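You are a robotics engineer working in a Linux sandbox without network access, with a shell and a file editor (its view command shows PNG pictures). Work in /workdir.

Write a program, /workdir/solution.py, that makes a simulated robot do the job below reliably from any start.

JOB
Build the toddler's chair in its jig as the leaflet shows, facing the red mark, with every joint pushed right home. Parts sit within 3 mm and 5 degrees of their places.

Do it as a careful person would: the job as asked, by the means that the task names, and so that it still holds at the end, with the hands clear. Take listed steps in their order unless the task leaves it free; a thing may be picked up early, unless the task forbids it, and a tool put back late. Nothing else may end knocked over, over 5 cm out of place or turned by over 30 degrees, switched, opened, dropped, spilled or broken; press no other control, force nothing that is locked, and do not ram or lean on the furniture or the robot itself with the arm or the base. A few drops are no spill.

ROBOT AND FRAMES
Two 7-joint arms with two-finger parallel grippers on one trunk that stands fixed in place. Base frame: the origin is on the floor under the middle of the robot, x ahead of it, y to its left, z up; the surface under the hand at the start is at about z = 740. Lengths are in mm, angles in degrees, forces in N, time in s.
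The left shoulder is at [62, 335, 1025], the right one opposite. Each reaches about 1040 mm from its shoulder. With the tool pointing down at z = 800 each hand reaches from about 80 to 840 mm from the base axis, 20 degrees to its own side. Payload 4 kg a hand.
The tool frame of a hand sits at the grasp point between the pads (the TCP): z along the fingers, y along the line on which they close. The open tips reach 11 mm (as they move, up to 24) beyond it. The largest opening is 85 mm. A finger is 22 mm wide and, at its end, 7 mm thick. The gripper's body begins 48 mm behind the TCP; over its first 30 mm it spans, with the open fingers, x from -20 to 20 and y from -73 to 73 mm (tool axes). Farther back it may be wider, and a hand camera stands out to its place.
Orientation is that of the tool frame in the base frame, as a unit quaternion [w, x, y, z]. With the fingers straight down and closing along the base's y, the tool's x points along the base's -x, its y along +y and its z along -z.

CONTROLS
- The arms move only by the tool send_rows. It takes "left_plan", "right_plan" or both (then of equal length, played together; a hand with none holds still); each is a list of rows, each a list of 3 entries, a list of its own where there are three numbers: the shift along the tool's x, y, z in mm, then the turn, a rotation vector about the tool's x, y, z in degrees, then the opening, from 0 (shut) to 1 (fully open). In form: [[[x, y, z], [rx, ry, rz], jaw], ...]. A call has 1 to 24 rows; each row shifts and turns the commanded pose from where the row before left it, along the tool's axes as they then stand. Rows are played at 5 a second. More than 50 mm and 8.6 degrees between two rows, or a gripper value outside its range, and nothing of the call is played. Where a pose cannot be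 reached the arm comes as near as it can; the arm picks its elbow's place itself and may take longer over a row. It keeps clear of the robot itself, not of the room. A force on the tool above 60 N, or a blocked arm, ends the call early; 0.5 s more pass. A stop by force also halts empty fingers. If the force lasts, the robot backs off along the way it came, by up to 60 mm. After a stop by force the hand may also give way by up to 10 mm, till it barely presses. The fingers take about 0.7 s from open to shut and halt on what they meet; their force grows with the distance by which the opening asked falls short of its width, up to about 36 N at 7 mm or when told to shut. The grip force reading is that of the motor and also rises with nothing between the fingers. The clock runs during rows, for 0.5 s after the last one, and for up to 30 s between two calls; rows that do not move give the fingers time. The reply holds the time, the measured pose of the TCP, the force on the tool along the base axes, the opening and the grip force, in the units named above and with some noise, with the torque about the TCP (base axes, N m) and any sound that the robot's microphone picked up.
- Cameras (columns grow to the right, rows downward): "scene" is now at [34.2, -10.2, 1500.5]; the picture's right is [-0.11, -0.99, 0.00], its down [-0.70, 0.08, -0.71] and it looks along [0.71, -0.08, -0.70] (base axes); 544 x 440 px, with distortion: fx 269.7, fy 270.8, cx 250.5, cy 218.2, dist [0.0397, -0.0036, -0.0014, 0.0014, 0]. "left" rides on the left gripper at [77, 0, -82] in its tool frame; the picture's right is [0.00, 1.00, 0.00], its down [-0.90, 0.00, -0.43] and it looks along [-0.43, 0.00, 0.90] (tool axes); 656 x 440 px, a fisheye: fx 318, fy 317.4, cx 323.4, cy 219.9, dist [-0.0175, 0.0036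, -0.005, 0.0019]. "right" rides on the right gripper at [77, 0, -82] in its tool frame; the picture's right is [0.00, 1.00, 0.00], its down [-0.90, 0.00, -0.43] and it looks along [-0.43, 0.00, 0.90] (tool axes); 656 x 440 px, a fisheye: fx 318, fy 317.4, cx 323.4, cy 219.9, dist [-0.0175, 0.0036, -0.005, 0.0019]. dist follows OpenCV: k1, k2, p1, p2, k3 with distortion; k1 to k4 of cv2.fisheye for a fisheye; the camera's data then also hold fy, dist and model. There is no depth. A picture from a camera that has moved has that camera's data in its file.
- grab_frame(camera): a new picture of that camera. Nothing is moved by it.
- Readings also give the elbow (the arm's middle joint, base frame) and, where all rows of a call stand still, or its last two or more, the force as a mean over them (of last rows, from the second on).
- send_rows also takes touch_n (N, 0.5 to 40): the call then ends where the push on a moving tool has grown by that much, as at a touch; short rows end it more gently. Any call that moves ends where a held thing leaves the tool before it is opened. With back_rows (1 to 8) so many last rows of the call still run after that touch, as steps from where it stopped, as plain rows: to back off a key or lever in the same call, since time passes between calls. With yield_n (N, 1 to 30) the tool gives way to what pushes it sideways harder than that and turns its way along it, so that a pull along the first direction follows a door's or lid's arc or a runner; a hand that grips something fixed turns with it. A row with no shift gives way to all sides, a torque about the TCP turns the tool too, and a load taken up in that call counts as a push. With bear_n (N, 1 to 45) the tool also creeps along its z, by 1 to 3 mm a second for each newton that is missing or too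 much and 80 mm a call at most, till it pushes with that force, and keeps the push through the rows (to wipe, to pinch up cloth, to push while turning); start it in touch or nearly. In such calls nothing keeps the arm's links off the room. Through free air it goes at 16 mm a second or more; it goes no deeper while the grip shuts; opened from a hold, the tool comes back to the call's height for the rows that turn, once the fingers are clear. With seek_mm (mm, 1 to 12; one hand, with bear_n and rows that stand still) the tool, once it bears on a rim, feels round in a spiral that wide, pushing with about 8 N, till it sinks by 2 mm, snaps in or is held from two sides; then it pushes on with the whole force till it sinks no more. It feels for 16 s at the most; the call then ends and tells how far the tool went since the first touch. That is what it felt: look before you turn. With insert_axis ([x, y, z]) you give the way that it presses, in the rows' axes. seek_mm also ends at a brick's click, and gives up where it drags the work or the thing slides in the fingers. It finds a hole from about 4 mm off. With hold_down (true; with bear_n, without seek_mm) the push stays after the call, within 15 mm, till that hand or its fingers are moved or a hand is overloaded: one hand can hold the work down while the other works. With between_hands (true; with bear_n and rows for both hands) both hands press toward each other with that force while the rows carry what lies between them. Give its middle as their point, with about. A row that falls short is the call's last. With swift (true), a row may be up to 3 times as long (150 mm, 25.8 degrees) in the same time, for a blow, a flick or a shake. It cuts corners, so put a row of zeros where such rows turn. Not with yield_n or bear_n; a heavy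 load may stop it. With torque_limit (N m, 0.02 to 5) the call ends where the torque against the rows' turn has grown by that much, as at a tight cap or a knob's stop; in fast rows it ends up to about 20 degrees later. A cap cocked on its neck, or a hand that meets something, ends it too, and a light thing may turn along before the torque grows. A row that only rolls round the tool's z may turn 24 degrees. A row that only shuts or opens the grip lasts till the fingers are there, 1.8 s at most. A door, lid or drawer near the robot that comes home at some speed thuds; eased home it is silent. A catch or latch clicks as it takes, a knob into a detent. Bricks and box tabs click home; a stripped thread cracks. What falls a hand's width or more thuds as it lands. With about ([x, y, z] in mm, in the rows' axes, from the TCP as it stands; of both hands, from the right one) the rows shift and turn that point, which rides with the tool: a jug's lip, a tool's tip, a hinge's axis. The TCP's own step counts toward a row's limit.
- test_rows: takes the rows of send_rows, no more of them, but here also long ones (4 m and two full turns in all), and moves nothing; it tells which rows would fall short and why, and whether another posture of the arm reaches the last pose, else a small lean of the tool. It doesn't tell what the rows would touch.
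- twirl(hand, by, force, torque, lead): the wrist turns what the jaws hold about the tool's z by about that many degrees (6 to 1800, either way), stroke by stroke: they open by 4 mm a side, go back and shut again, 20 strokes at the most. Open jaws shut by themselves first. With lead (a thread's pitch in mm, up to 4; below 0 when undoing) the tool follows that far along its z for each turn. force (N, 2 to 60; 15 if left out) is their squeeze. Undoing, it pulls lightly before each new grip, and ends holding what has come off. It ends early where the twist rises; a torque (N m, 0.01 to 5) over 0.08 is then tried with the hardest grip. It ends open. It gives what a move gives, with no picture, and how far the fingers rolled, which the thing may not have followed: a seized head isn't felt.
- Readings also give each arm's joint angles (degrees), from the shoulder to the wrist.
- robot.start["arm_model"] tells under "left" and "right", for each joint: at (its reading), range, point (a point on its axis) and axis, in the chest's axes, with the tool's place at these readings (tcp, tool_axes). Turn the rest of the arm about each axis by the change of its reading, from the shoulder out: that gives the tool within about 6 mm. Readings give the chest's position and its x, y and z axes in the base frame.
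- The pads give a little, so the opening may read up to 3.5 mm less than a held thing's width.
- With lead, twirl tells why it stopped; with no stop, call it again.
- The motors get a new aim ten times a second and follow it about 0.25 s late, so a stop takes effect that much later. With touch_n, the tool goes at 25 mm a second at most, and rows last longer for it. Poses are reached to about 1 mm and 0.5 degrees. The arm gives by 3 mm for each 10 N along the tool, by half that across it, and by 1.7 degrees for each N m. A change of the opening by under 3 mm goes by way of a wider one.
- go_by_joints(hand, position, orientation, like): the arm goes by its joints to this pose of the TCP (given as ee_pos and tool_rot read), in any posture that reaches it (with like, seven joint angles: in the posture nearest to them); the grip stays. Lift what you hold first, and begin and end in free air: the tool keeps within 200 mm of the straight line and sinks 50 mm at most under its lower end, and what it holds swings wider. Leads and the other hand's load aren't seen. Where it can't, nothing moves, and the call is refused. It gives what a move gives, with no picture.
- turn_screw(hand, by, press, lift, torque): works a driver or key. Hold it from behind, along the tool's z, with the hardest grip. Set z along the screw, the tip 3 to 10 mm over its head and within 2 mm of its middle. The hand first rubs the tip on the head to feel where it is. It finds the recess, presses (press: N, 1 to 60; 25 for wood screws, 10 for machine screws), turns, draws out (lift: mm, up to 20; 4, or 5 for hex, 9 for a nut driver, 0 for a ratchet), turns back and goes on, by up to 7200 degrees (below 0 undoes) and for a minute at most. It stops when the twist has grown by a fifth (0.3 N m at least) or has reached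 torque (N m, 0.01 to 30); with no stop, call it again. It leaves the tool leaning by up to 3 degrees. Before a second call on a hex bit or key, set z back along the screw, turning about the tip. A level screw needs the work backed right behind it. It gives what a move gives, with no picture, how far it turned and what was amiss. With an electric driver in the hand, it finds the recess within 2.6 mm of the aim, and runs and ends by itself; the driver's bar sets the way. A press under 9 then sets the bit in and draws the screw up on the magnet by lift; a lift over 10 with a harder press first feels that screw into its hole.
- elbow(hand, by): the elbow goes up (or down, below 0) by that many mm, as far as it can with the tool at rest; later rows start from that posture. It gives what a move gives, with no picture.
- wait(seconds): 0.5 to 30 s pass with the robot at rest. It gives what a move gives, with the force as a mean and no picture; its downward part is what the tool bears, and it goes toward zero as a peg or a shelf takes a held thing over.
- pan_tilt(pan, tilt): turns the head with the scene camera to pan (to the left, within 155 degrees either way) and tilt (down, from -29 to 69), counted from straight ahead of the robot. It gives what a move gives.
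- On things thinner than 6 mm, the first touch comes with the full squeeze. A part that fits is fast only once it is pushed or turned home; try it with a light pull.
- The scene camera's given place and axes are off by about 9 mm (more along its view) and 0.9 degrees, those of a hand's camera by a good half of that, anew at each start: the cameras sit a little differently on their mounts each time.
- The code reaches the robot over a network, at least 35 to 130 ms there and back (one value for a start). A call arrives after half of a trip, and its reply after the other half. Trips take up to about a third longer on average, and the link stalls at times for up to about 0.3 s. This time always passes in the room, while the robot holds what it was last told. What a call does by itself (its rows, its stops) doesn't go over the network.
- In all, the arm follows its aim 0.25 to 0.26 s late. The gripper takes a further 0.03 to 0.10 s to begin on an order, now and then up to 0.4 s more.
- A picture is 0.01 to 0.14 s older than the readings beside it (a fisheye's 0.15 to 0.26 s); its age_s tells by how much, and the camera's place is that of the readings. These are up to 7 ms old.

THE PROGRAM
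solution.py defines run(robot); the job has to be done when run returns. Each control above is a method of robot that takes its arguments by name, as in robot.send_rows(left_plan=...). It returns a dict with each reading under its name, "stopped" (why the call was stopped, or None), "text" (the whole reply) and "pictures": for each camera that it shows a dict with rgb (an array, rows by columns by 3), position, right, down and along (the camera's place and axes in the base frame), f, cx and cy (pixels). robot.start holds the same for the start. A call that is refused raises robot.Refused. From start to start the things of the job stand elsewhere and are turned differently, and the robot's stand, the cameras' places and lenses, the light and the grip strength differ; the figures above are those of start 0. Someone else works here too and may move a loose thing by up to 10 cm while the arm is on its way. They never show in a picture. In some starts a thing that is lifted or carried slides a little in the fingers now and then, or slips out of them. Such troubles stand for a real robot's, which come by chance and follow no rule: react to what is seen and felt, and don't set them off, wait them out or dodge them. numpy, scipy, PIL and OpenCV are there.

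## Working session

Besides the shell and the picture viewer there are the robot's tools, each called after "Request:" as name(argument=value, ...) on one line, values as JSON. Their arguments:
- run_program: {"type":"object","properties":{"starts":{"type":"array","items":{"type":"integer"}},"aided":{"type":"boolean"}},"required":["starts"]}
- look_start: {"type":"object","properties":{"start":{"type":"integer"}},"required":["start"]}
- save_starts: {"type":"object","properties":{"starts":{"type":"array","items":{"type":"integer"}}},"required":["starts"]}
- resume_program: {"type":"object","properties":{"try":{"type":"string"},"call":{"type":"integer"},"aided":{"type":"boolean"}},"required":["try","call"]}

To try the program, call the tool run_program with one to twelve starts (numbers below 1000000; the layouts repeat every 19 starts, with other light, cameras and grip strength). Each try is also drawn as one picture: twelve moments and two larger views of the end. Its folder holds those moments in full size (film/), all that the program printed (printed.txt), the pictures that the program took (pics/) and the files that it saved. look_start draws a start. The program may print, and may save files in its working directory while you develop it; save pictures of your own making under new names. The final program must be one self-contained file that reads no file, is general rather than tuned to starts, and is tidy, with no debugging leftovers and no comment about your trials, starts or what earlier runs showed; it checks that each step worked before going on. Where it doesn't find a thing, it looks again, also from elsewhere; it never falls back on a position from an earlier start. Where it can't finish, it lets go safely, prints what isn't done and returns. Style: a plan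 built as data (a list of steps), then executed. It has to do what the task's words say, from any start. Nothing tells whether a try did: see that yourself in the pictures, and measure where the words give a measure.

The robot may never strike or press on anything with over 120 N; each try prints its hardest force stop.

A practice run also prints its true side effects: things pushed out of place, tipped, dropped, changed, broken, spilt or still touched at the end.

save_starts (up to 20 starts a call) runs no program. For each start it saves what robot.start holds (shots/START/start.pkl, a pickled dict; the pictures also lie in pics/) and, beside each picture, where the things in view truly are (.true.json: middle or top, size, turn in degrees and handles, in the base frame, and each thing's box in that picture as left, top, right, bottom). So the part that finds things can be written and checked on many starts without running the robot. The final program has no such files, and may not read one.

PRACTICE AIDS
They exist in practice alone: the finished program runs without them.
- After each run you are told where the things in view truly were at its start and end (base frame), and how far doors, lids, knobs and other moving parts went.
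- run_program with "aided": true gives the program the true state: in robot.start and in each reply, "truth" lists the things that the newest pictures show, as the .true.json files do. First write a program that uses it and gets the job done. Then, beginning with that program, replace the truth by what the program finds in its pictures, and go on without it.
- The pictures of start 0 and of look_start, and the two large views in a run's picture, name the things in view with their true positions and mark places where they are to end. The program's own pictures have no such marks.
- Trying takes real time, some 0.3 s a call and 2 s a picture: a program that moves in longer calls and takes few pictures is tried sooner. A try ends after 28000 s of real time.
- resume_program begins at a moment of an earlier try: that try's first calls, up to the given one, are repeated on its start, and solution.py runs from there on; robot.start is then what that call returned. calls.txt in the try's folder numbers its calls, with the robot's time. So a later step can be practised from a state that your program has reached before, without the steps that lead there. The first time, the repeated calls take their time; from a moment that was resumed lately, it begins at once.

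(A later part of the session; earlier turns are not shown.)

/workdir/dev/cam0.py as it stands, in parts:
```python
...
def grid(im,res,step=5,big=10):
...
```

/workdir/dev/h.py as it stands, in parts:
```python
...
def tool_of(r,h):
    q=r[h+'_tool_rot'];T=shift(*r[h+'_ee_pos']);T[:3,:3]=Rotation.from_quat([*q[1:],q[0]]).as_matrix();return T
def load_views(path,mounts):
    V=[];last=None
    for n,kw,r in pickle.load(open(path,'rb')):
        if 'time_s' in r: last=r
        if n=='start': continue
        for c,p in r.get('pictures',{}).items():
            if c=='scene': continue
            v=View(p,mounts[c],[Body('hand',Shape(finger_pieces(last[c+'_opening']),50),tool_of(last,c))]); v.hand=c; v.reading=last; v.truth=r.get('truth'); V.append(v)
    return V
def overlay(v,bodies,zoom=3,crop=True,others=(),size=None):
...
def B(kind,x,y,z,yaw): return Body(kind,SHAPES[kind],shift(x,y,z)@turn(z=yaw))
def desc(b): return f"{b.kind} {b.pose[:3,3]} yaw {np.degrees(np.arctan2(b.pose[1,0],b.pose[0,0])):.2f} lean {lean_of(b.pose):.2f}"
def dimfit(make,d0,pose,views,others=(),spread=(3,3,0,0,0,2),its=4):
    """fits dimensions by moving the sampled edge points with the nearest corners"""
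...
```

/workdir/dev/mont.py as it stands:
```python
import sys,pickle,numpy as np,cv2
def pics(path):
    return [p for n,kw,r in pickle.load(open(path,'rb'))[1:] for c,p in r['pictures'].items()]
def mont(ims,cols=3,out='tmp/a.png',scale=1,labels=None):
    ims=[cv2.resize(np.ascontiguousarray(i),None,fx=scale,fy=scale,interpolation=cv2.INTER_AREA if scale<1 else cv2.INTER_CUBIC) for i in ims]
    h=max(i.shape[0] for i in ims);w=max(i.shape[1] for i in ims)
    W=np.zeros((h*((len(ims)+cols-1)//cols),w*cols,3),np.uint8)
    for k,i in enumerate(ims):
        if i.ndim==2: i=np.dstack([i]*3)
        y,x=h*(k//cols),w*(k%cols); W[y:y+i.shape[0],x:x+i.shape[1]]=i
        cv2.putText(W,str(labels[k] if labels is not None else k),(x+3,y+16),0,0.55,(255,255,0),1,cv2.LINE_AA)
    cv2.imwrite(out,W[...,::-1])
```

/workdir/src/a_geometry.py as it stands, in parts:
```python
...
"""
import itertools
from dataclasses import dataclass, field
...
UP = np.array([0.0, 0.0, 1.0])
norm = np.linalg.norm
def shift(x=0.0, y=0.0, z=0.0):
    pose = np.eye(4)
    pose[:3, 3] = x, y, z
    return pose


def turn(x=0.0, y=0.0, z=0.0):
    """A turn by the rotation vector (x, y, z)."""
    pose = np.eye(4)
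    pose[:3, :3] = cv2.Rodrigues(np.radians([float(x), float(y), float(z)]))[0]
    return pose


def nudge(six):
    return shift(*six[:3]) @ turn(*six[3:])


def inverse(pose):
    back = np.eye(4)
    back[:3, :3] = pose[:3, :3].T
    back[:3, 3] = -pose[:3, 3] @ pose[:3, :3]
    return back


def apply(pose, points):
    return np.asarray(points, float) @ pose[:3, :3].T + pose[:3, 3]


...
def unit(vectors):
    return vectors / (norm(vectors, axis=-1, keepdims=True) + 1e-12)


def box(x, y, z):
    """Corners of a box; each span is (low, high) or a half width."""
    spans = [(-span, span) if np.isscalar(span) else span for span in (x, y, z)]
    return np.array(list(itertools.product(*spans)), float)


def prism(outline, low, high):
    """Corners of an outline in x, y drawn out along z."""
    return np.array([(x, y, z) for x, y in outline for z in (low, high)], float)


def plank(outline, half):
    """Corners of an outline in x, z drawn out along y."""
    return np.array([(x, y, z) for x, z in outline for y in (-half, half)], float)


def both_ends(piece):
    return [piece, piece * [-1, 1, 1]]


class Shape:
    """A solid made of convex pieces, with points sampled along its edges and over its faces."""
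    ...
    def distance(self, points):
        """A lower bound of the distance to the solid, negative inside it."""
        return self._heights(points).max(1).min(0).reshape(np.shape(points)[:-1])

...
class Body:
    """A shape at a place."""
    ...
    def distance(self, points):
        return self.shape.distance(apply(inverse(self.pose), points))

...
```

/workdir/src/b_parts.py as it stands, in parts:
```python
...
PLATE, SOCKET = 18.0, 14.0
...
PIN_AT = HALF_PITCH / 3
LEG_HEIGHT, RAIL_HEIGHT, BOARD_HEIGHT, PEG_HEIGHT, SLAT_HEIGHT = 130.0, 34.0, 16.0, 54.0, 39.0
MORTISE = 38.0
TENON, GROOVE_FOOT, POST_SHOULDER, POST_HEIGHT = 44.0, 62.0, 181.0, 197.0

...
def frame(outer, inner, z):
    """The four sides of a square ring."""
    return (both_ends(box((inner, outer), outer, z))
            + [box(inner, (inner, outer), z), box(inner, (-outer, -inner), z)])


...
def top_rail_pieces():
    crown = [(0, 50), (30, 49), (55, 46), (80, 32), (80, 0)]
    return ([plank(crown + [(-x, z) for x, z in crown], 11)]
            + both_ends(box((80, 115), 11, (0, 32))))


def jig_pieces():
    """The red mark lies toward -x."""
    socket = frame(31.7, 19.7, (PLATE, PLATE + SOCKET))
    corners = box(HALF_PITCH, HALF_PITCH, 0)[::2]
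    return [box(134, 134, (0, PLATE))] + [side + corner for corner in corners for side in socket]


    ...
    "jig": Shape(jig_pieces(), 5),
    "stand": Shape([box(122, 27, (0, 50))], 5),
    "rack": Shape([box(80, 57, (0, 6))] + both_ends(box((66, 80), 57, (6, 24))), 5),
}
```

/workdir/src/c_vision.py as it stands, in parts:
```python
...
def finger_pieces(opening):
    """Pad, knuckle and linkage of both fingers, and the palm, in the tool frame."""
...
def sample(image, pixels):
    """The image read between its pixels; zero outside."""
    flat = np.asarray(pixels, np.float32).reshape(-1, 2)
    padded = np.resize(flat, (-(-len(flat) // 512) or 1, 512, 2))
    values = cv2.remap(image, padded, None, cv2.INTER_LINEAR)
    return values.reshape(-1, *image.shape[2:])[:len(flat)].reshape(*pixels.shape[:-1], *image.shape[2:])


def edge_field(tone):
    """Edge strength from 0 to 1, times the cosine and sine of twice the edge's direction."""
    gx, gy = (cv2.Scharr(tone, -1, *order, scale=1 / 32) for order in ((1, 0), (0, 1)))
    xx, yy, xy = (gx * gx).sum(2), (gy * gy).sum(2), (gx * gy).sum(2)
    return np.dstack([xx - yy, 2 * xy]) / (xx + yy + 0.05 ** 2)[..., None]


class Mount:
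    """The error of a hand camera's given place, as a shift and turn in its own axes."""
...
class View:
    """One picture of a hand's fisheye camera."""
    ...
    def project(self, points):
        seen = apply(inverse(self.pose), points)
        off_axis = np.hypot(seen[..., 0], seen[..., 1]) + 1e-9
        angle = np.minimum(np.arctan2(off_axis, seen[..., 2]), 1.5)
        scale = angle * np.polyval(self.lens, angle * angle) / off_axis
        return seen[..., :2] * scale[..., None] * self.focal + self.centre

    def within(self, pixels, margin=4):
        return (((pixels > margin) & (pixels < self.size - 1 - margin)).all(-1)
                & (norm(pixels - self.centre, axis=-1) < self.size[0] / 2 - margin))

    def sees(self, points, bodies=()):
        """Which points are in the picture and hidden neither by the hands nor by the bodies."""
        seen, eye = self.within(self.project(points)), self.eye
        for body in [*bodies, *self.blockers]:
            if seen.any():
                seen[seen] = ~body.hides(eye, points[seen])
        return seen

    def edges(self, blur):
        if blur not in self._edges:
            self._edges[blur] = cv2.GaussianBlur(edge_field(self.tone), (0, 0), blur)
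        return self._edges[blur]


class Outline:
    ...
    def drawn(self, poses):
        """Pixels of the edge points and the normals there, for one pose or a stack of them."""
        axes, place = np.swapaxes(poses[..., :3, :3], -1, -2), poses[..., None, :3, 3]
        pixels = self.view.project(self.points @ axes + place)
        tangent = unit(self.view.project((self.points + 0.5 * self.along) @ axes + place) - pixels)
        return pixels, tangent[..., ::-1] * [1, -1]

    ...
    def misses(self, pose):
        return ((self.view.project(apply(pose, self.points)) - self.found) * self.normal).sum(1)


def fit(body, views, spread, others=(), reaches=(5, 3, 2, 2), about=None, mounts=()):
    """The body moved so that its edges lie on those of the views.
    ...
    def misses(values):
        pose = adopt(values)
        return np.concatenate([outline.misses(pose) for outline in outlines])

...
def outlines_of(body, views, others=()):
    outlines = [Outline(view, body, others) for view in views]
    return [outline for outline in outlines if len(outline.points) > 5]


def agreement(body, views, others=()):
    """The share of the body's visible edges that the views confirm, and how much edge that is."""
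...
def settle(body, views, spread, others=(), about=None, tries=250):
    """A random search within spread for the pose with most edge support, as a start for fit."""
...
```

View /workdir/tmp/a.png

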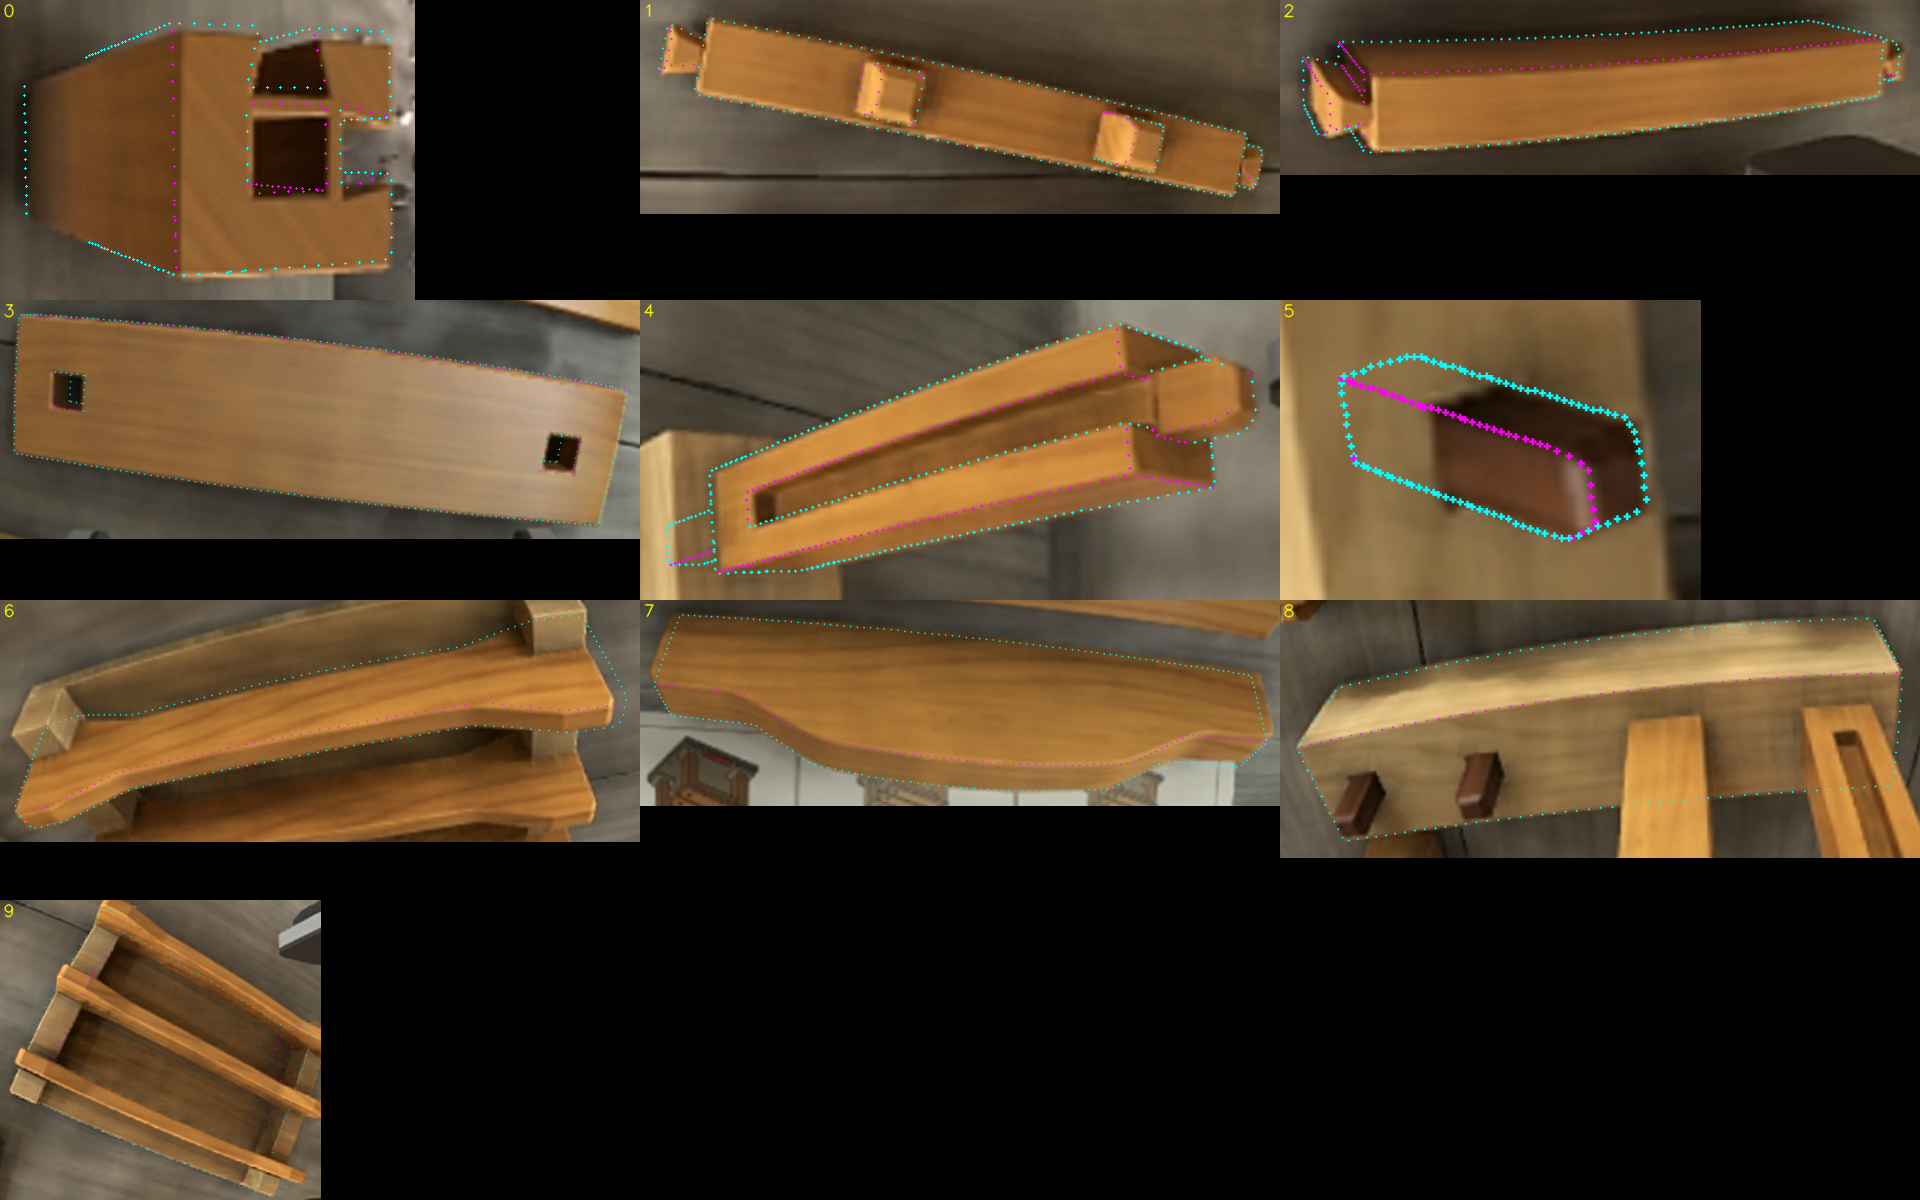

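```bash
cd /workdir; cat > dev/t2.py <<'EOF'
exec(open('dev/h.py').read())
M={'left':Mount(),'right':Mount()}
cal=pickle.load(open('tmp/cal0.pkl','rb'))
for h in M: M[h].error=cal[h,6]
V=load_views('runs/004_start0/log.pkl',M)
W=load_views('runs/006_start0/log.pkl',M)
def jig(o,i,top,pl,hp,pz):
    return [box(pl,pl,(0,pz))]+[s+c for c in box(hp,hp,0)[::2] for s in frame(o,i,(pz,top))]
dimfit(jig,[31.7,19.7,32,134,95,18],shift(579.3,-44.7,740),[V[i] for i in (0,4,5,6,7,8,9,15)])
def top(w,L,h0,h1,h2,x2,x3,h3):
    crown=[(0,h0),(30,h1),(x2,h2),(x3,h3),(x3,0)]
    return [plank(crown+[(-x,z) for x,z in crown],w)]+both_ends(box((x3,L),w,(0,h3)))
vs=[V[30],V[29],V[31],W[21]]
b=dimfit(top,[12,117,50,49,46,55,80,32],shift(802,249.2,740)@turn(z=89),vs)
ims=[overlay(v,[b],size=(640,300)) for v in vs[:3]]
def stand(L,w,h): return [box(L,w,(0,h))]
dimfit(stand,[120,27,52],shift(690,-470.3,740)@turn(z=7.3),[V[i] for i in (21,22,23,15,14)])
def post(t,f,s,H,g,gw):
    z=(t,s);return [pin(s,H),box((-14,g),14,z),box(14,(gw,14),z),box(14,(-14,-gw),z),box(14,14,(t,f))]
dimfit(post,[46,62,181,197,6,4.6],shift(788,-458,746)@turn(z=97.3),[V[i] for i in (21,22,23,19)]+[W[15]],[B('post',724,-466,746,-83)])
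def rail(a,b,n,w,c,b2,n2,w2):
    tail = np.vstack([prism([(a,-n),(a,n),(b,-w),(b,w)],c,34-c),prism([(a,-n2),(a,n2),(b2,-w2),(b2,w2)],0,34)])
    return [box(a,9,(0,34))]+both_ends(tail)+both_ends(pin(34,50)+[PIN_AT,0,0])
vs=[W[0],V[15],V[16],V[13],V[10]]
b=dimfit(rail,[75.4,85,3.9,6.2,4,83,2,3.8],shift(634,-318,740)@turn(z=-100.4),vs); ims.append(overlay(vs[0],[b],size=(640,300)))
vs=[V[i] for i in (19,17,18,16,15)]+[W[5]]
S=[B('slat',749+45*i,-268-3*i,748,86) for i in range(3)]
for i in range(3):
    S[i]=fit(settle(S[i],vs,[4,4,3,0,0,2],S[:i]+S[i+1:]),vs,[5,5,3,3,3,3],S[:i]+S[i+1:]);print(desc(S[i]),agreement(S[i],vs))
def rack(L,w,z,i,h): return [box(L,w,(0,z))]+both_ends(box((i,L),w,(z,h)))
b=dimfit(rack,[84,60,6,68,24],shift(794,-271,740)@turn(z=86),vs,S)
ims+=[overlay(v,S+[b],size=(640,300)) for v in (vs[0],vs[2])]
mont(ims,3)
EOF
python3 dev/t2.py
```

```text
dims [ 31.7   19.45  31.5  134.5   95.    17.5 ] score 0.744 x [579.05 -44.78 740.  ] yaw -0.03 lean 0.00
dims [ 11.75 118.5   51.5   50.5   46.75  55.25  86.75  31.5 ] score 0.701 x [801.63 250.57 740.  ] yaw 89.11 lean 0.00
dims [122.   27.5  52. ] score 0.712 x [ 690.67 -469.88  740.  ] yaw 7.17 lean 0.00
dims [ 47.    66.   180.   197.25   6.25   4.6 ] score 0.693 x [ 787.28 -457.76  746.  ] yaw 97.89 lean 0.00
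dims [75.65 85.    3.9   6.2   4.5  82.5   0.    3.8 ] score 0.754 x [ 633.44 -317.55  740.  ] yaw -100.32 lean 0.00
slat [ 751.73 -268.18  747.3 ] yaw 85.57 lean 2.04 (np.float64(0.6490674393421747), np.float64(1634.5956501397834))
slat [ 795.19 -271.1   747.49] yaw 85.60 lean 1.75 (np.float64(0.68288185693179), np.float64(1362.0746185098644))
slat [ 839.67 -274.68  747.02] yaw 85.55 lean 2.58 (np.float64(0.696604942639106), np.float64(1284.1087110311087))
dims [87.   59.5   5.75 68.   23.25] score 0.596 x [ 792.18 -270.89  740.  ] yaw 85.54 lean 0.00
```

View /workdir/tmp/a.png

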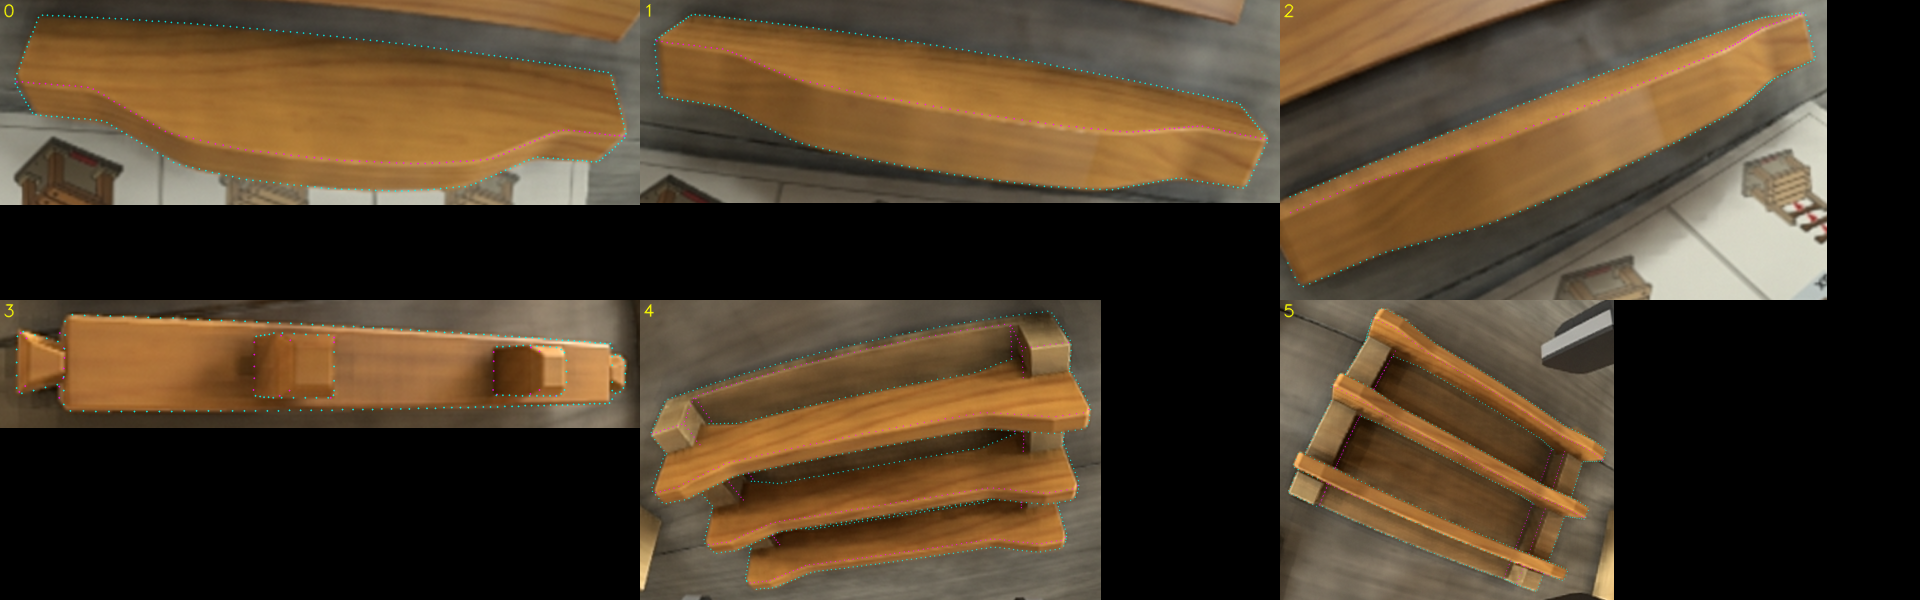

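```bash
cd /workdir; df -h . | tail -1; python3 - <<'EOF'
s=open('src/b_parts.py').read()
s=s.replace("54.0, 39.0","54.0, 38.0").replace("44.0, 62.0, 181.0, 197.0","46.0, 66.0, 181.0, 197.0").replace("MORTISE = 38.0","MORTISE = 38.0")
s=s.replace("""    crown = [(0, 50), (30, 49), (55, 46), (80, 32), (80, 0)]
    return ([plank(crown + [(-x, z) for x, z in crown], 11)]
            + both_ends(box((80, 115), 11, (0, 32))))""","""    crown = [(0, 52), (30, 50.5), (55, 47), (86, 32), (86, 0)]
    return ([plank(crown + [(-x, z) for x, z in crown], 12)]
            + both_ends(box((86, 118.5), 12, (0, 32))))""")
s=s.replace("frame(31.7, 19.7,","frame(31.6, 19.6,").replace("box(134, 134, (0, PLATE))","box(134.6, 134.6, (0, PLATE))").replace("75.4","75.6")
s=s.replace('box(122, 27, (0, 50))','box(122, 27.5, (0, 52))').replace("[box(80, 57, (0, 6))] + both_ends(box((66, 80), 57, (6, 24)))","[box(85, 60, (0, 8))] + both_ends(box((70, 85), 60, (8, 24)))")
open('src/b_parts.py','w').write(s)
EOF
cat > src/e_reach.py <<'EOF'
# ---------------------------------------------------------------------------- reach and room

SIDE = {"left": 1, "right": -1}
UPPER_ARM, FOREARM, WRIST_TO_TCP = 420.8, 314.3, 309.5
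JOINT_LIMITS = np.array([165, 120, 165, 140, 168, 113, 166])
DOWN = turn(y=180)
CAMERA = shift(77, 0, -82) @ turn(y=-25.47)


def shoulder_of(side):
    return np.array([60.0, 330.0 * side, 1024.8])


def joints_for(side, tool, swivel=0.0):
    """Joint angles for a tool pose with the elbow swung out by swivel; None if out of range."""
    wrist = tool[:3, 3] - WRIST_TO_TCP * tool[:3, 2] - shoulder_of(side)
    span = norm(wrist)
    if not 280 < span < UPPER_ARM + FOREARM - 6:
        return None
    ahead = wrist / span
    above = unit(UP - ahead * ahead[2])
    outward = side * unit(np.array([-ahead[1], ahead[0], 0.0]))
    along = (UPPER_ARM ** 2 + span ** 2 - FOREARM ** 2) / (2 * span)
    swung = above * np.cos(np.radians(swivel)) + outward * np.sin(np.radians(swivel))
    elbow = ahead * along + swung * np.sqrt(UPPER_ARM ** 2 - along ** 2)
    angles, axes = [], np.eye(3)
    for link in (elbow, wrist - elbow, tool[:3, 2]):
        x, y, z = link @ axes
        bend = -1 if not angles and x < 0 else 1
        angles += [np.degrees(np.arctan2(bend * y, bend * x)), bend * np.degrees(np.arctan2(np.hypot(x, y), z))]
        axes = axes @ (turn(z=angles[-2]) @ turn(y=angles[-1]))[:3, :3]
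    x, y, _ = -tool[:3, 0] @ axes
    joints = np.array(angles + [np.degrees(np.arctan2(y, x))]) * [-side, 1, side, 1, side, 1, side]
    return joints if (abs(joints) < JOINT_LIMITS).all() and joints[5] > 14 else None


def arm_at(side, joints):
    """The tool pose and points along the arm's links at these joint angles."""
    q = joints * np.array([-side, 1, side, 1, side, 1, side])
    pose, points = shift(*shoulder_of(side)), []
    for i, (length, bare) in enumerate(((UPPER_ARM, 1), (FOREARM, 1), (WRIST_TO_TCP, 0.4))):
        pose = pose @ turn(z=q[2 * i]) @ turn(y=q[2 * i + 1])
        points.append(apply(pose, np.outer(np.linspace(0, bare * length, 8), UP)))
        pose = pose @ shift(z=length)
    return pose @ turn(z=q[6] + 180), np.vstack(points)


@functools.cache
def finger_shape(opening):
    return Shape(finger_pieces(opening), 6)


@functools.cache
def hand_shape(opening):
    """Fingers, housing and cameras in the tool frame."""
    ring = [(41 * np.cos(a), 41 * np.sin(a)) for a in np.radians(np.arange(22.5, 360, 45))]
    housing = [prism(ring, -210, -95), box((-58, -30), 18, (-126, -80)),
               box((62, 96), 18, (-120, -80)), box((30, 70), 8, (-128, -100)),
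               box((35, 78), 47, (-178, -126))]
    return Shape(finger_pieces(opening) + housing, 8)


def probes_of(shape):
    return np.vstack([shape.corners, shape.edge_points, shape.skin[::2]])


def gap_to(points, bodies, most=40.0):
    """The least distance from the points to the bodies, up to most."""
    low, high = points.min(0), points.max(0)
    for body in bodies:
        shape, middle = body.shape, body.middle
        if norm(middle - np.clip(middle, low, high)) < shape.radius + most:
            local = apply(inverse(body.pose), points)
            near = ((local > shape.low - most) & (local < shape.high + most)).all(1)
            if near.any():
                most = min(most, float(shape.distance(local[near]).min()))
    return most


def looking_at(target, distance, heading, slant):
    """The tool pose whose camera looks at target toward heading, slant off the vertical."""
    return shift(*target) @ turn(z=heading) @ turn(y=-slant) @ DOWN @ shift(z=-distance) @ inverse(CAMERA)


EOF
sed -i 's/^import itertools/import functools\nimport itertools/' src/a_geometry.py
sed -i "s/Shape(finger_pieces(last\[c+'_opening'\]),50)/finger_shape(round(last[c+'_opening']))/" dev/h.py
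cat > dev/t3.py <<'EOF'
exec(open('dev/h.py').read())
q=joints_for(1,shift(452,84,1068.5)@DOWN,10);print(q,arm_at(1,q)[0][:3])
p0=pickle.load(open('shots/0/start.pkl','rb'))['pictures']['left']
def fake(tool,m):
    c=tool@CAMERA;p=dict(p0);p.update(position=c[:3,3],right=c[:3,1],down=-c[:3,0],along=c[:3,2]);v=View(p,m,[Body('h',finger_shape(85),tool)]);v.tool=tool;return v
def cov(specs,side=-1,J=(580,-45),sz=1):
    m=Mount();jig=B('jig',*J,740,0);V=[]
    for dx,dy,d,hd,sl in specs:
        T=looking_at([J[0]+dx,J[1]+side*dy,760],d,side*hd,sl)
        ok=joints_for(side,T) is not None
        print('   ',(dx,dy,d,hd,sl),T[:3,3],ok) if not ok or verbose else 0
        V.append(fake(T,m))
    O=outlines_of(jig,V);H=np.diag(np.array([9,9,sz,1e-3,1e-3,9,6,6,6,1,1,1])**-2.)
    for o in O:
        o.found,o.normal=o.drawn(jig.pose);Jm=[]
        for e in np.eye(12)*.01:
            m.error=e[6:];Jm.append(o.misses(jig.pose@nudge(e[:6]))/.01)
        m.error=np.zeros(6);Jm=np.array(Jm);Hv=Jm*o.weight/8@Jm.T
        A=Hv[:,6:];N=np.diag(np.array([.1,.1,.1,.02,.02,.02])**-2.);H+=Hv-A@np.linalg.inv(Hv[6:,6:]+N)@A.T
    C=np.linalg.inv(H);p=np.array([0,34,107.]);G=np.c_[np.eye(3),np.cross(np.eye(3),p).T*np.pi/180]
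    print('jig',np.sqrt(np.diag(C))[[0,1,2,5]],'cam',np.sqrt(np.diag(C))[6:],'tcp',np.sqrt(np.diag(G@C[6:,6:]@G.T)))
verbose=0
cov([(25,0,300,10,25),(25,0,260,200,10),(25,0,300,260,20),(25,0,300,310,45)])
verbose=1
S=[(-120,330,390,180,0),(120,330,390,180,0),(260,170,390,180,-15),(0,170,370,180,0),(-150,0,370,180,5),(130,0,370,200,0),(0,0,350,290,30),(0,60,350,90,10)]
cov(S);verbose=0
cov(S+[(-60,0,200,90,25),(0,50,200,270,25),(0,0,220,180,0),(-60,0,230,320,50)])
cov(S+[(-60,0,200,90,25),(-60,0,200,270,25)])
cov(S+[(-60,0,200,90,25),(-60,0,200,270,25)],sz=0.1)
EOF
python3 dev/t3.py
```

```text
/dev/vda        252G  1.6G   80G   2% /
[ 18.06  22.02 -21.61  76.21   7.99  83.26 140.84] [[  -1.    -0.     0.   452. ]
 [  -0.     1.     0.    84. ]
 [  -0.     0.    -1.  1068.5]]
jig [0.16 0.2  0.54 0.39] cam [1.1  0.63 0.52 0.11 0.21 0.35] tcp [0.56 0.45 0.52]
    (-120, 330, 390, 180, 0) [ 425.75 -375.   1042.86] True
    (120, 330, 390, 180, 0) [ 665.75 -375.   1042.86] True
    (260, 170, 390, 180, -15) [ 733.71 -215.   1024.35] True
    (0, 170, 370, 180, 0) [ 545.75 -215.   1022.86] True
    (-150, 0, 370, 180, 5) [ 418.79  -45.   1024.84] True
    (130, 0, 370, 200, 0) [ 677.81  -33.28 1022.86] True
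    (0, 0, 350, 290, 30) [ 548.61 -131.23  987.45] True
    (0, 60, 350, 90, 10) [ 580.    -96.56 1005.12] True
jig [0.18 0.16 0.62 0.06] cam [0.54 0.73 0.61 0.1  0.08 0.05] tcp [0.4  0.55 0.6 ]
    (-60, 0, 230, 320, 50) [464.77 -91.34 865.21] False
jig [0.1  0.08 0.33 0.05] cam [0.21 0.29 0.32 0.04 0.04 0.04] tcp [0.14 0.22 0.31]
jig [0.1  0.1  0.52 0.05] cam [0.22 0.39 0.48 0.05 0.04 0.04] tcp [0.16 0.31 0.47]
jig [0.09 0.1  0.1  0.05] cam [0.22 0.26 0.16 0.05 0.04 0.04] tcp [0.16 0.18 0.16]
```

```bash
cd /workdir; cat >> dev/h.py <<'EOF'
import json
NAMES={'slotted leg':'leg','plain rail':'plain rail','pinned rail':'pinned rail','seat board':'board','square peg':'peg','grooved post':'post'}
def truth_bodies(things): return [B(NAMES[t['name']],*t['centre'][:2],t['foot_top_z'][0],t['yaw']) for t in things]
def start_truth(s):
    seen={}
    for f in glob.glob(f'/workdir/shots/{s}/pics/*.true.json'):
        for t in json.load(open(f))['things']: seen[(t['name'],tuple(t['centre']))]=t
    return truth_bodies(seen.values())
def start_views(s):
    st=pickle.load(open(f'/workdir/shots/{s}/start.pkl','rb'))
    return [View(st['pictures'][h],Mount(),[Body('hand',finger_shape(85),tool_of(st,h))]) for h in ('left','right')]
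EOF
cat > dev/t4.py <<'EOF'
exec(open('dev/h.py').read())
ims=[]
for s in (2,5,6,10,11,13,15,16):
    for v in start_views(s):
        c=cv2.GaussianBlur(v.rgb.astype(np.float32),(0,0),0.8)+8
        w=np.log(c[...,0]/c[...,2]);r=np.log(c[...,0]/c[...,1]);L=c.mean(2)
        m=np.zeros(w.shape,bool);m[100:400,120:540]=1;m&=(L>50)&(L<230)
        t=np.percentile(w[m],60);k=m&(w<t);w0,r0=np.median(w[k]),np.median(r[k])
        o=(w-w0)*0.5+(r-r0)
        ims.append(cv2.applyColorMap(np.clip(o*255/1.0,0,255).astype(np.uint8),cv2.COLORMAP_TURBO)[...,::-1]);print(round(w0,2),round(r0,2),end='; ')
mont(ims,4,scale=0.55)
EOF
python3 dev/t4.py
```

```text
0.28 0.13; 0.37 0.18; 0.25 0.09; 0.27 0.11; 0.12 0.07; 0.21 0.1; 0.09 0.03; 0.15 0.06; 0.23 0.12; 0.42 0.2; 0.17 0.08; 0.25 0.11; 0.13 0.04; 0.27 0.13; 0.12 0.08; 0.16 0.1; 
```

View /workdir/tmp/a.png

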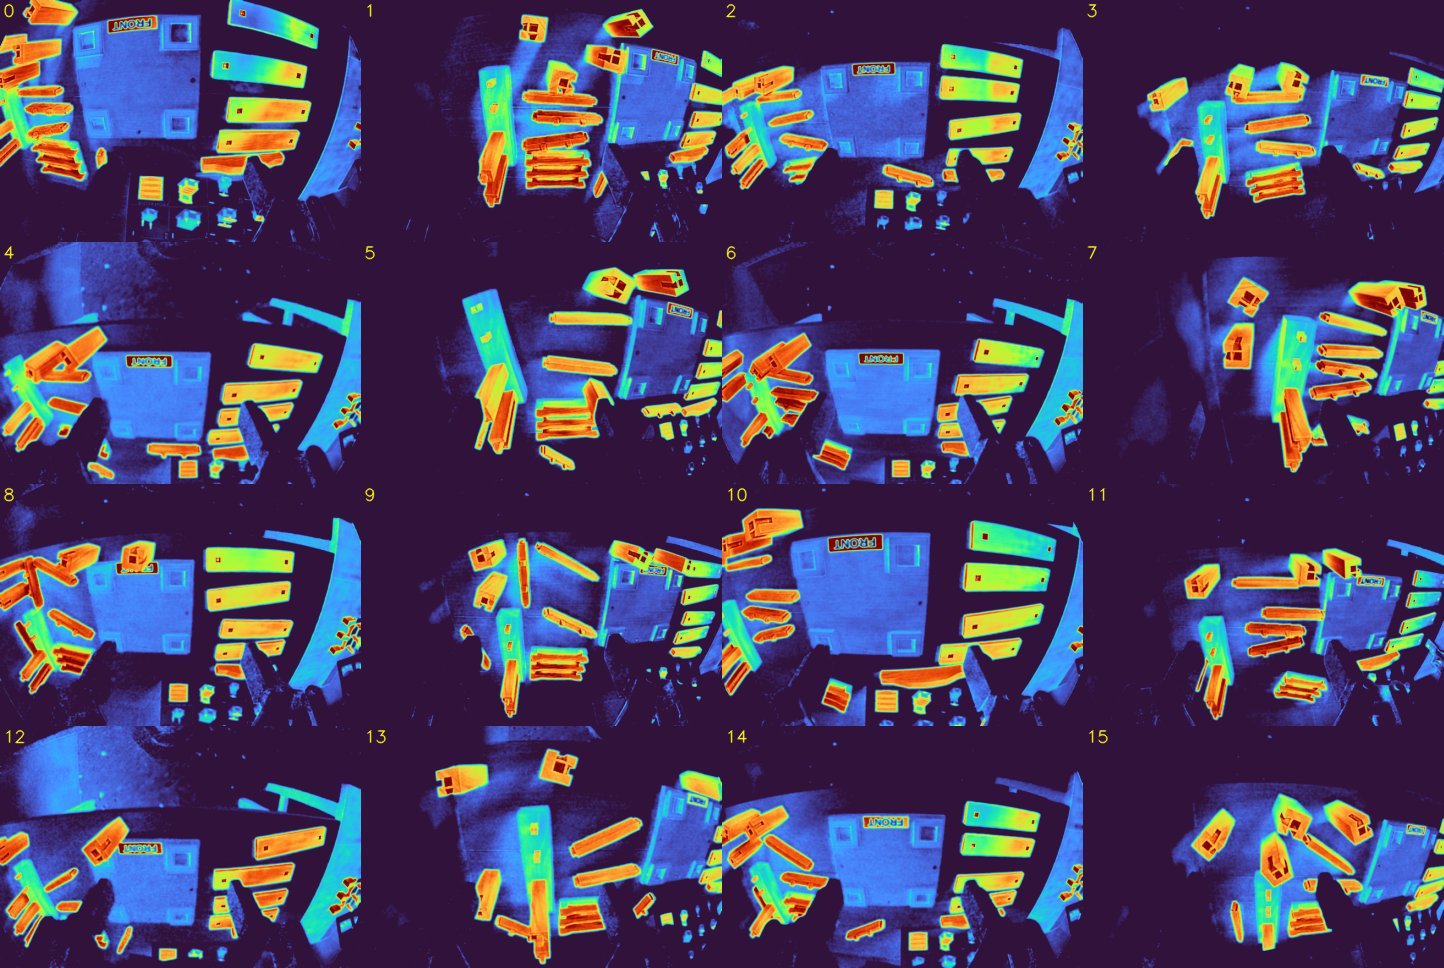

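```bash
cd /workdir; python3 - <<'EOF'
s=open('src/c_vision.py').read()
s=s.replace('''    def edges(self, blur):''','''    @functools.cached_property
    def clear(self):
        """One where the picture shows the room, zero on the fingers and beyond the lens."""
        pixels = np.stack(np.meshgrid(*map(np.arange, self.size)), -1)
        mask = self.within(pixels).astype(np.float32)
        for body in self.blockers:
            for piece in body.shape.pieces:
                points = apply(body.pose, (piece[:, None] + piece).reshape(-1, 3) / 2)
                cv2.fillConvexPoly(mask, cv2.convexHull(self.project(points).astype(np.int32)), 0)
        return cv2.erode(mask, np.ones((9, 9)))

    @functools.cached_property
    def tint(self):
        """Red over green and red over blue, as logarithms, beyond the grey of the table."""
        rgb = cv2.GaussianBlur(self.rgb.astype(np.float32), (0, 0), 0.8) + 8
        tint = np.log(rgb[..., :1] / rgb[..., 1:])
        lit = tint[(self.clear > 0) & (abs(rgb.mean(2) - 140) < 95)]
        grey = np.median(lit[lit[:, 1] <= np.median(lit[:, 1])], axis=0)
        return tint - np.minimum(grey, np.float32([0.22, 0.45]))

    @functools.cached_property
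    def wood(self):
        """From zero to one, how much each pixel has the colour of the chair's parts."""
        return np.clip((self.tint[..., 0] + self.tint[..., 1] / 2 - 0.25) / 0.35, 0, 1)

    @functools.cached_property
    def red(self):
        return np.clip((self.tint[..., 0] - 0.6 * self.tint[..., 1] - 0.1) / 0.15, 0, 1)

    def edges(self, blur):''')
open('src/c_vision.py','w').write(s)
EOF
cat > src/d_search.py <<'EOF'
class TopView:
    """Level slices through a patch of the room, put together from several views."""
    CELL = 2.0

    def __init__(self, views, centre, half_size):
        self.views, self.slices = views, {}
        self.grid = self.cells(*half_size) + np.asarray(centre)[:2]

    def cells(self, half_x, half_y):
        x, y = (self.CELL * np.arange(-(half // self.CELL), half // self.CELL + 1) for half in (half_x, half_y))
        return np.stack(np.meshgrid(x, y), -1)

    def slice_at(self, z):
        """The edges and the wood colour that the views agree on at height z."""
        z = round(z)
        if z not in self.slices:
            points = np.dstack([self.grid, np.full(self.grid.shape[:2], z)])
            total, weights = 0.0, 0.0
            for view in self.views:
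                pixels = view.project(points)
                steep = np.clip(unit(view.eye - points)[..., 2] - 0.35, 0, 1)
                weight = (sample(view.clear, pixels) * steep)[..., None]
                total += weight * np.dstack([edge_field(sample(view.tone, pixels)), sample(view.wood, pixels)])
                weights += weight
            mean = (total / (weights + 0.1)).astype(np.float32)
            mean[..., 2] **= 2
            self.slices[z] = cv2.split(mean)
        return self.slices[z]

    def search(self, body, levels, count, colour=1.0, period=360):
        """The likeliest places of a body that is given resting at x = y = 0, as (merit, body)."""
        span = norm(apply(body.pose, body.shape.corners)[:, :2], axis=1).max()
        cells = self.cells(span + 10, span + 10)
        sections = [np.clip(0.5 - body.distance(np.dstack([cells, np.full(cells.shape[:2], z - 2.5)])) / 3, 0, 1)
                    for z in levels]
        best, best_yaw = np.full(self.grid.shape[:2], -9.0), np.zeros(self.grid.shape[:2])
        for yaw in np.linspace(0, period, int(np.radians(period) * span / 5) + 3, endpoint=False):
            warp = cv2.getRotationMatrix2D((len(cells) // 2,) * 2, -yaw, 1)
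            merit = 0.0
            for z, section in zip(levels, sections):
                inside = cv2.warpAffine(section, warp, section.shape)
                rim = cv2.dilate(inside, np.ones((7, 7))) - inside
                edges = edge_field(np.dstack([0.15 * inside] * 2))
                kernels = [*cv2.split(edges / norm(edges, axis=2).sum()),
                           colour * (inside / inside.sum() - 0.5 * rim / rim.sum())]
                merit += sum(cv2.filter2D(layer, -1, kernel, borderType=cv2.BORDER_CONSTANT)
                             for layer, kernel in zip(self.slice_at(z), kernels)) / len(levels)
            best_yaw[merit > best] = yaw
            best = np.maximum(best, merit)
        peaks = np.argwhere(best == cv2.dilate(best, np.ones((13, 13))))
        peaks = sorted(map(tuple, peaks), key=lambda cell: -best[cell])[:count]
        return [(best[cell], body.at(shift(*self.grid[cell]) @ turn(z=best_yaw[cell]) @ body.pose))
                for cell in peaks]


def mean_colour(points, views, layer, bodies=()):
    """The mean of a colour layer of the views over those of the points that they see."""
    values = [sample(getattr(view, layer), view.project(points))[view.sees(points, bodies)] for view in views]
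    values = np.concatenate(values)
    return values.sum() / (len(values) + 1)


def facing_the_mark(jig, views):
    """The jig turned so that its -x side has the red mark, and how red that side is."""
    mark = np.array([(x, y, PLATE + 1) for x in (-128, -118, -108) for y in range(-45, 46, 5)])
    turned = [jig.at(jig.pose @ turn(z=yaw)) for yaw in (0, 90, 180, 270)]
    redness = [mean_colour(apply(body.pose, mark), views, "red") for body in turned]
    return turned[int(np.argmax(redness))], max(redness)


def find_jig(views):
    """The jig as the best single view shows it, or None."""
    found, best = None, 0.3
    for view in views:
        resting = Body("jig", SHAPES["jig"], shift(z=TABLE_Z))
        levels = [TABLE_Z + PLATE + SOCKET]
        for _, jig in TopView([view], (620, 0), (360, 560)).search(resting, levels, 2, 0.0, 90):
            jig = fit(jig, [view], [10, 10, 10, 1, 1, 5])
            jig, redness = facing_the_mark(jig, [view])
            merit, amount = agreement(jig, [view])
            if redness > 0.1 and merit * amount / (amount + 100) > best:
                found, best = jig, merit * amount / (amount + 100)
    return found


EOF
cat > dev/t5.py <<'EOF'
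exec(open('dev/h.py').read())
for s in range(20):
    V=start_views(s);t=time.time()
    r=[find_jig([v]) for v in V]
    print(s,[desc(j)+f' {agreement(j,[v])[0]:.2f} {facing_the_mark(j,[v])[1]:.2f}' if j else None for j,v in zip(r,V)],round(time.time()-t,1))
EOF
python3 dev/t5.py
```

```text
0 ['jig [572.84 -45.51 740.95] yaw 0.58 lean 1.35 0.68 0.72', 'jig [588.28 -47.53 737.61] yaw -0.52 lean 0.49 0.62 0.52'] 2.9
1 ['jig [576.42   7.79 745.17] yaw 0.66 lean 0.40 0.70 0.75', 'jig [568.33   1.97 734.42] yaw 0.18 lean 0.93 0.56 0.57'] 2.8
2 ['jig [532.11  10.   740.86] yaw -0.08 lean 0.38 0.76 0.75', 'jig [519.99   6.13 740.4 ] yaw 0.39 lean 0.28 0.71 0.70'] 2.8
3 ['jig [623.63  -1.16 746.35] yaw -0.29 lean 0.37 0.65 0.64', 'jig [634.65   5.57 739.86] yaw -0.13 lean 0.15 0.51 0.51'] 2.9
4 ['jig [528.76   4.33 734.86] yaw -0.06 lean 0.38 0.59 0.71', 'jig [533.59   7.03 735.96] yaw -0.08 lean 0.10 0.57 0.55'] 2.7
5 ['jig [528.15 102.28 736.03] yaw -0.13 lean 0.56 0.70 0.68', 'jig [520.89 102.97 740.13] yaw 0.23 lean 0.28 0.65 0.48'] 2.8
6 ['jig [575.83 -49.78 748.31] yaw -0.21 lean 0.53 0.53 0.59', 'jig [587.64 -44.21 734.82] yaw -0.25 lean 0.06 0.66 0.72'] 2.9
7 ['jig [535.46 102.6  739.98] yaw 0.22 lean 0.85 0.68 0.74', 'jig [531.17 105.17 733.98] yaw -0.32 lean 0.18 0.66 0.44'] 2.9
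8 ['jig [534.41   2.33 743.53] yaw -0.04 lean 0.25 0.68 0.74', 'jig [537.69   1.37 747.02] yaw -0.65 lean 0.27 0.46 0.47'] 2.8
9 ['jig [534.79   2.24 733.51] yaw 0.05 lean 0.63 0.75 0.77', 'jig [518.49  14.94 742.57] yaw 0.25 lean 1.03 0.45 0.67'] 2.9
10 ['jig [574.05   0.36 742.19] yaw -0.18 lean 0.11 0.69 0.73', 'jig [579.03   1.79 736.51] yaw 0.35 lean 0.50 0.62 0.41'] 2.9
11 ['jig [578.64   8.92 744.14] yaw -0.31 lean 0.57 0.55 0.30', 'jig [570.05  10.28 741.29] yaw 0.49 lean 0.28 0.54 0.48'] 2.9
12 ['jig [527.41  99.23 740.74] yaw 0.14 lean 0.22 0.71 0.78', 'jig [529.02 107.35 742.13] yaw 0.17 lean 0.39 0.58 0.62'] 2.9
13 [None, 'jig [572.65 110.6  744.16] yaw 0.79 lean 0.22 0.59 0.51'] 3.0
14 ['jig [640.26   5.74 742.03] yaw 0.02 lean 0.33 0.57 0.48', 'jig [630.61   9.71 734.49] yaw 0.16 lean 0.27 0.61 0.62'] 3.0
15 ['jig [582.47 -50.71 736.33] yaw 0.06 lean 0.08 0.49 0.58', 'jig [575.09 -47.85 743.99] yaw 0.49 lean 0.80 0.58 0.38'] 2.9
16 ['jig [528.19   7.62 738.79] yaw -0.18 lean 0.42 0.62 0.58', 'jig [528.49   2.07 730.77] yaw -0.26 lean 0.48 0.63 0.47'] 3.0
17 ['jig [527.08   7.84 737.07] yaw 0.12 lean 0.62 0.75 0.77', 'jig [511.45   8.24 749.15] yaw 0.38 lean 0.48 0.56 0.37'] 3.2
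18 ['jig [536.01   1.44 734.3 ] yaw -0.05 lean 0.35 0.63 0.49', None] 3.3
19 ['jig [576.91 -47.   742.23] yaw -0.16 lean 0.67 0.56 0.42', 'jig [583.57 -43.4  738.9 ] yaw -0.32 lean 0.27 0.67 0.52'] 3.2
```

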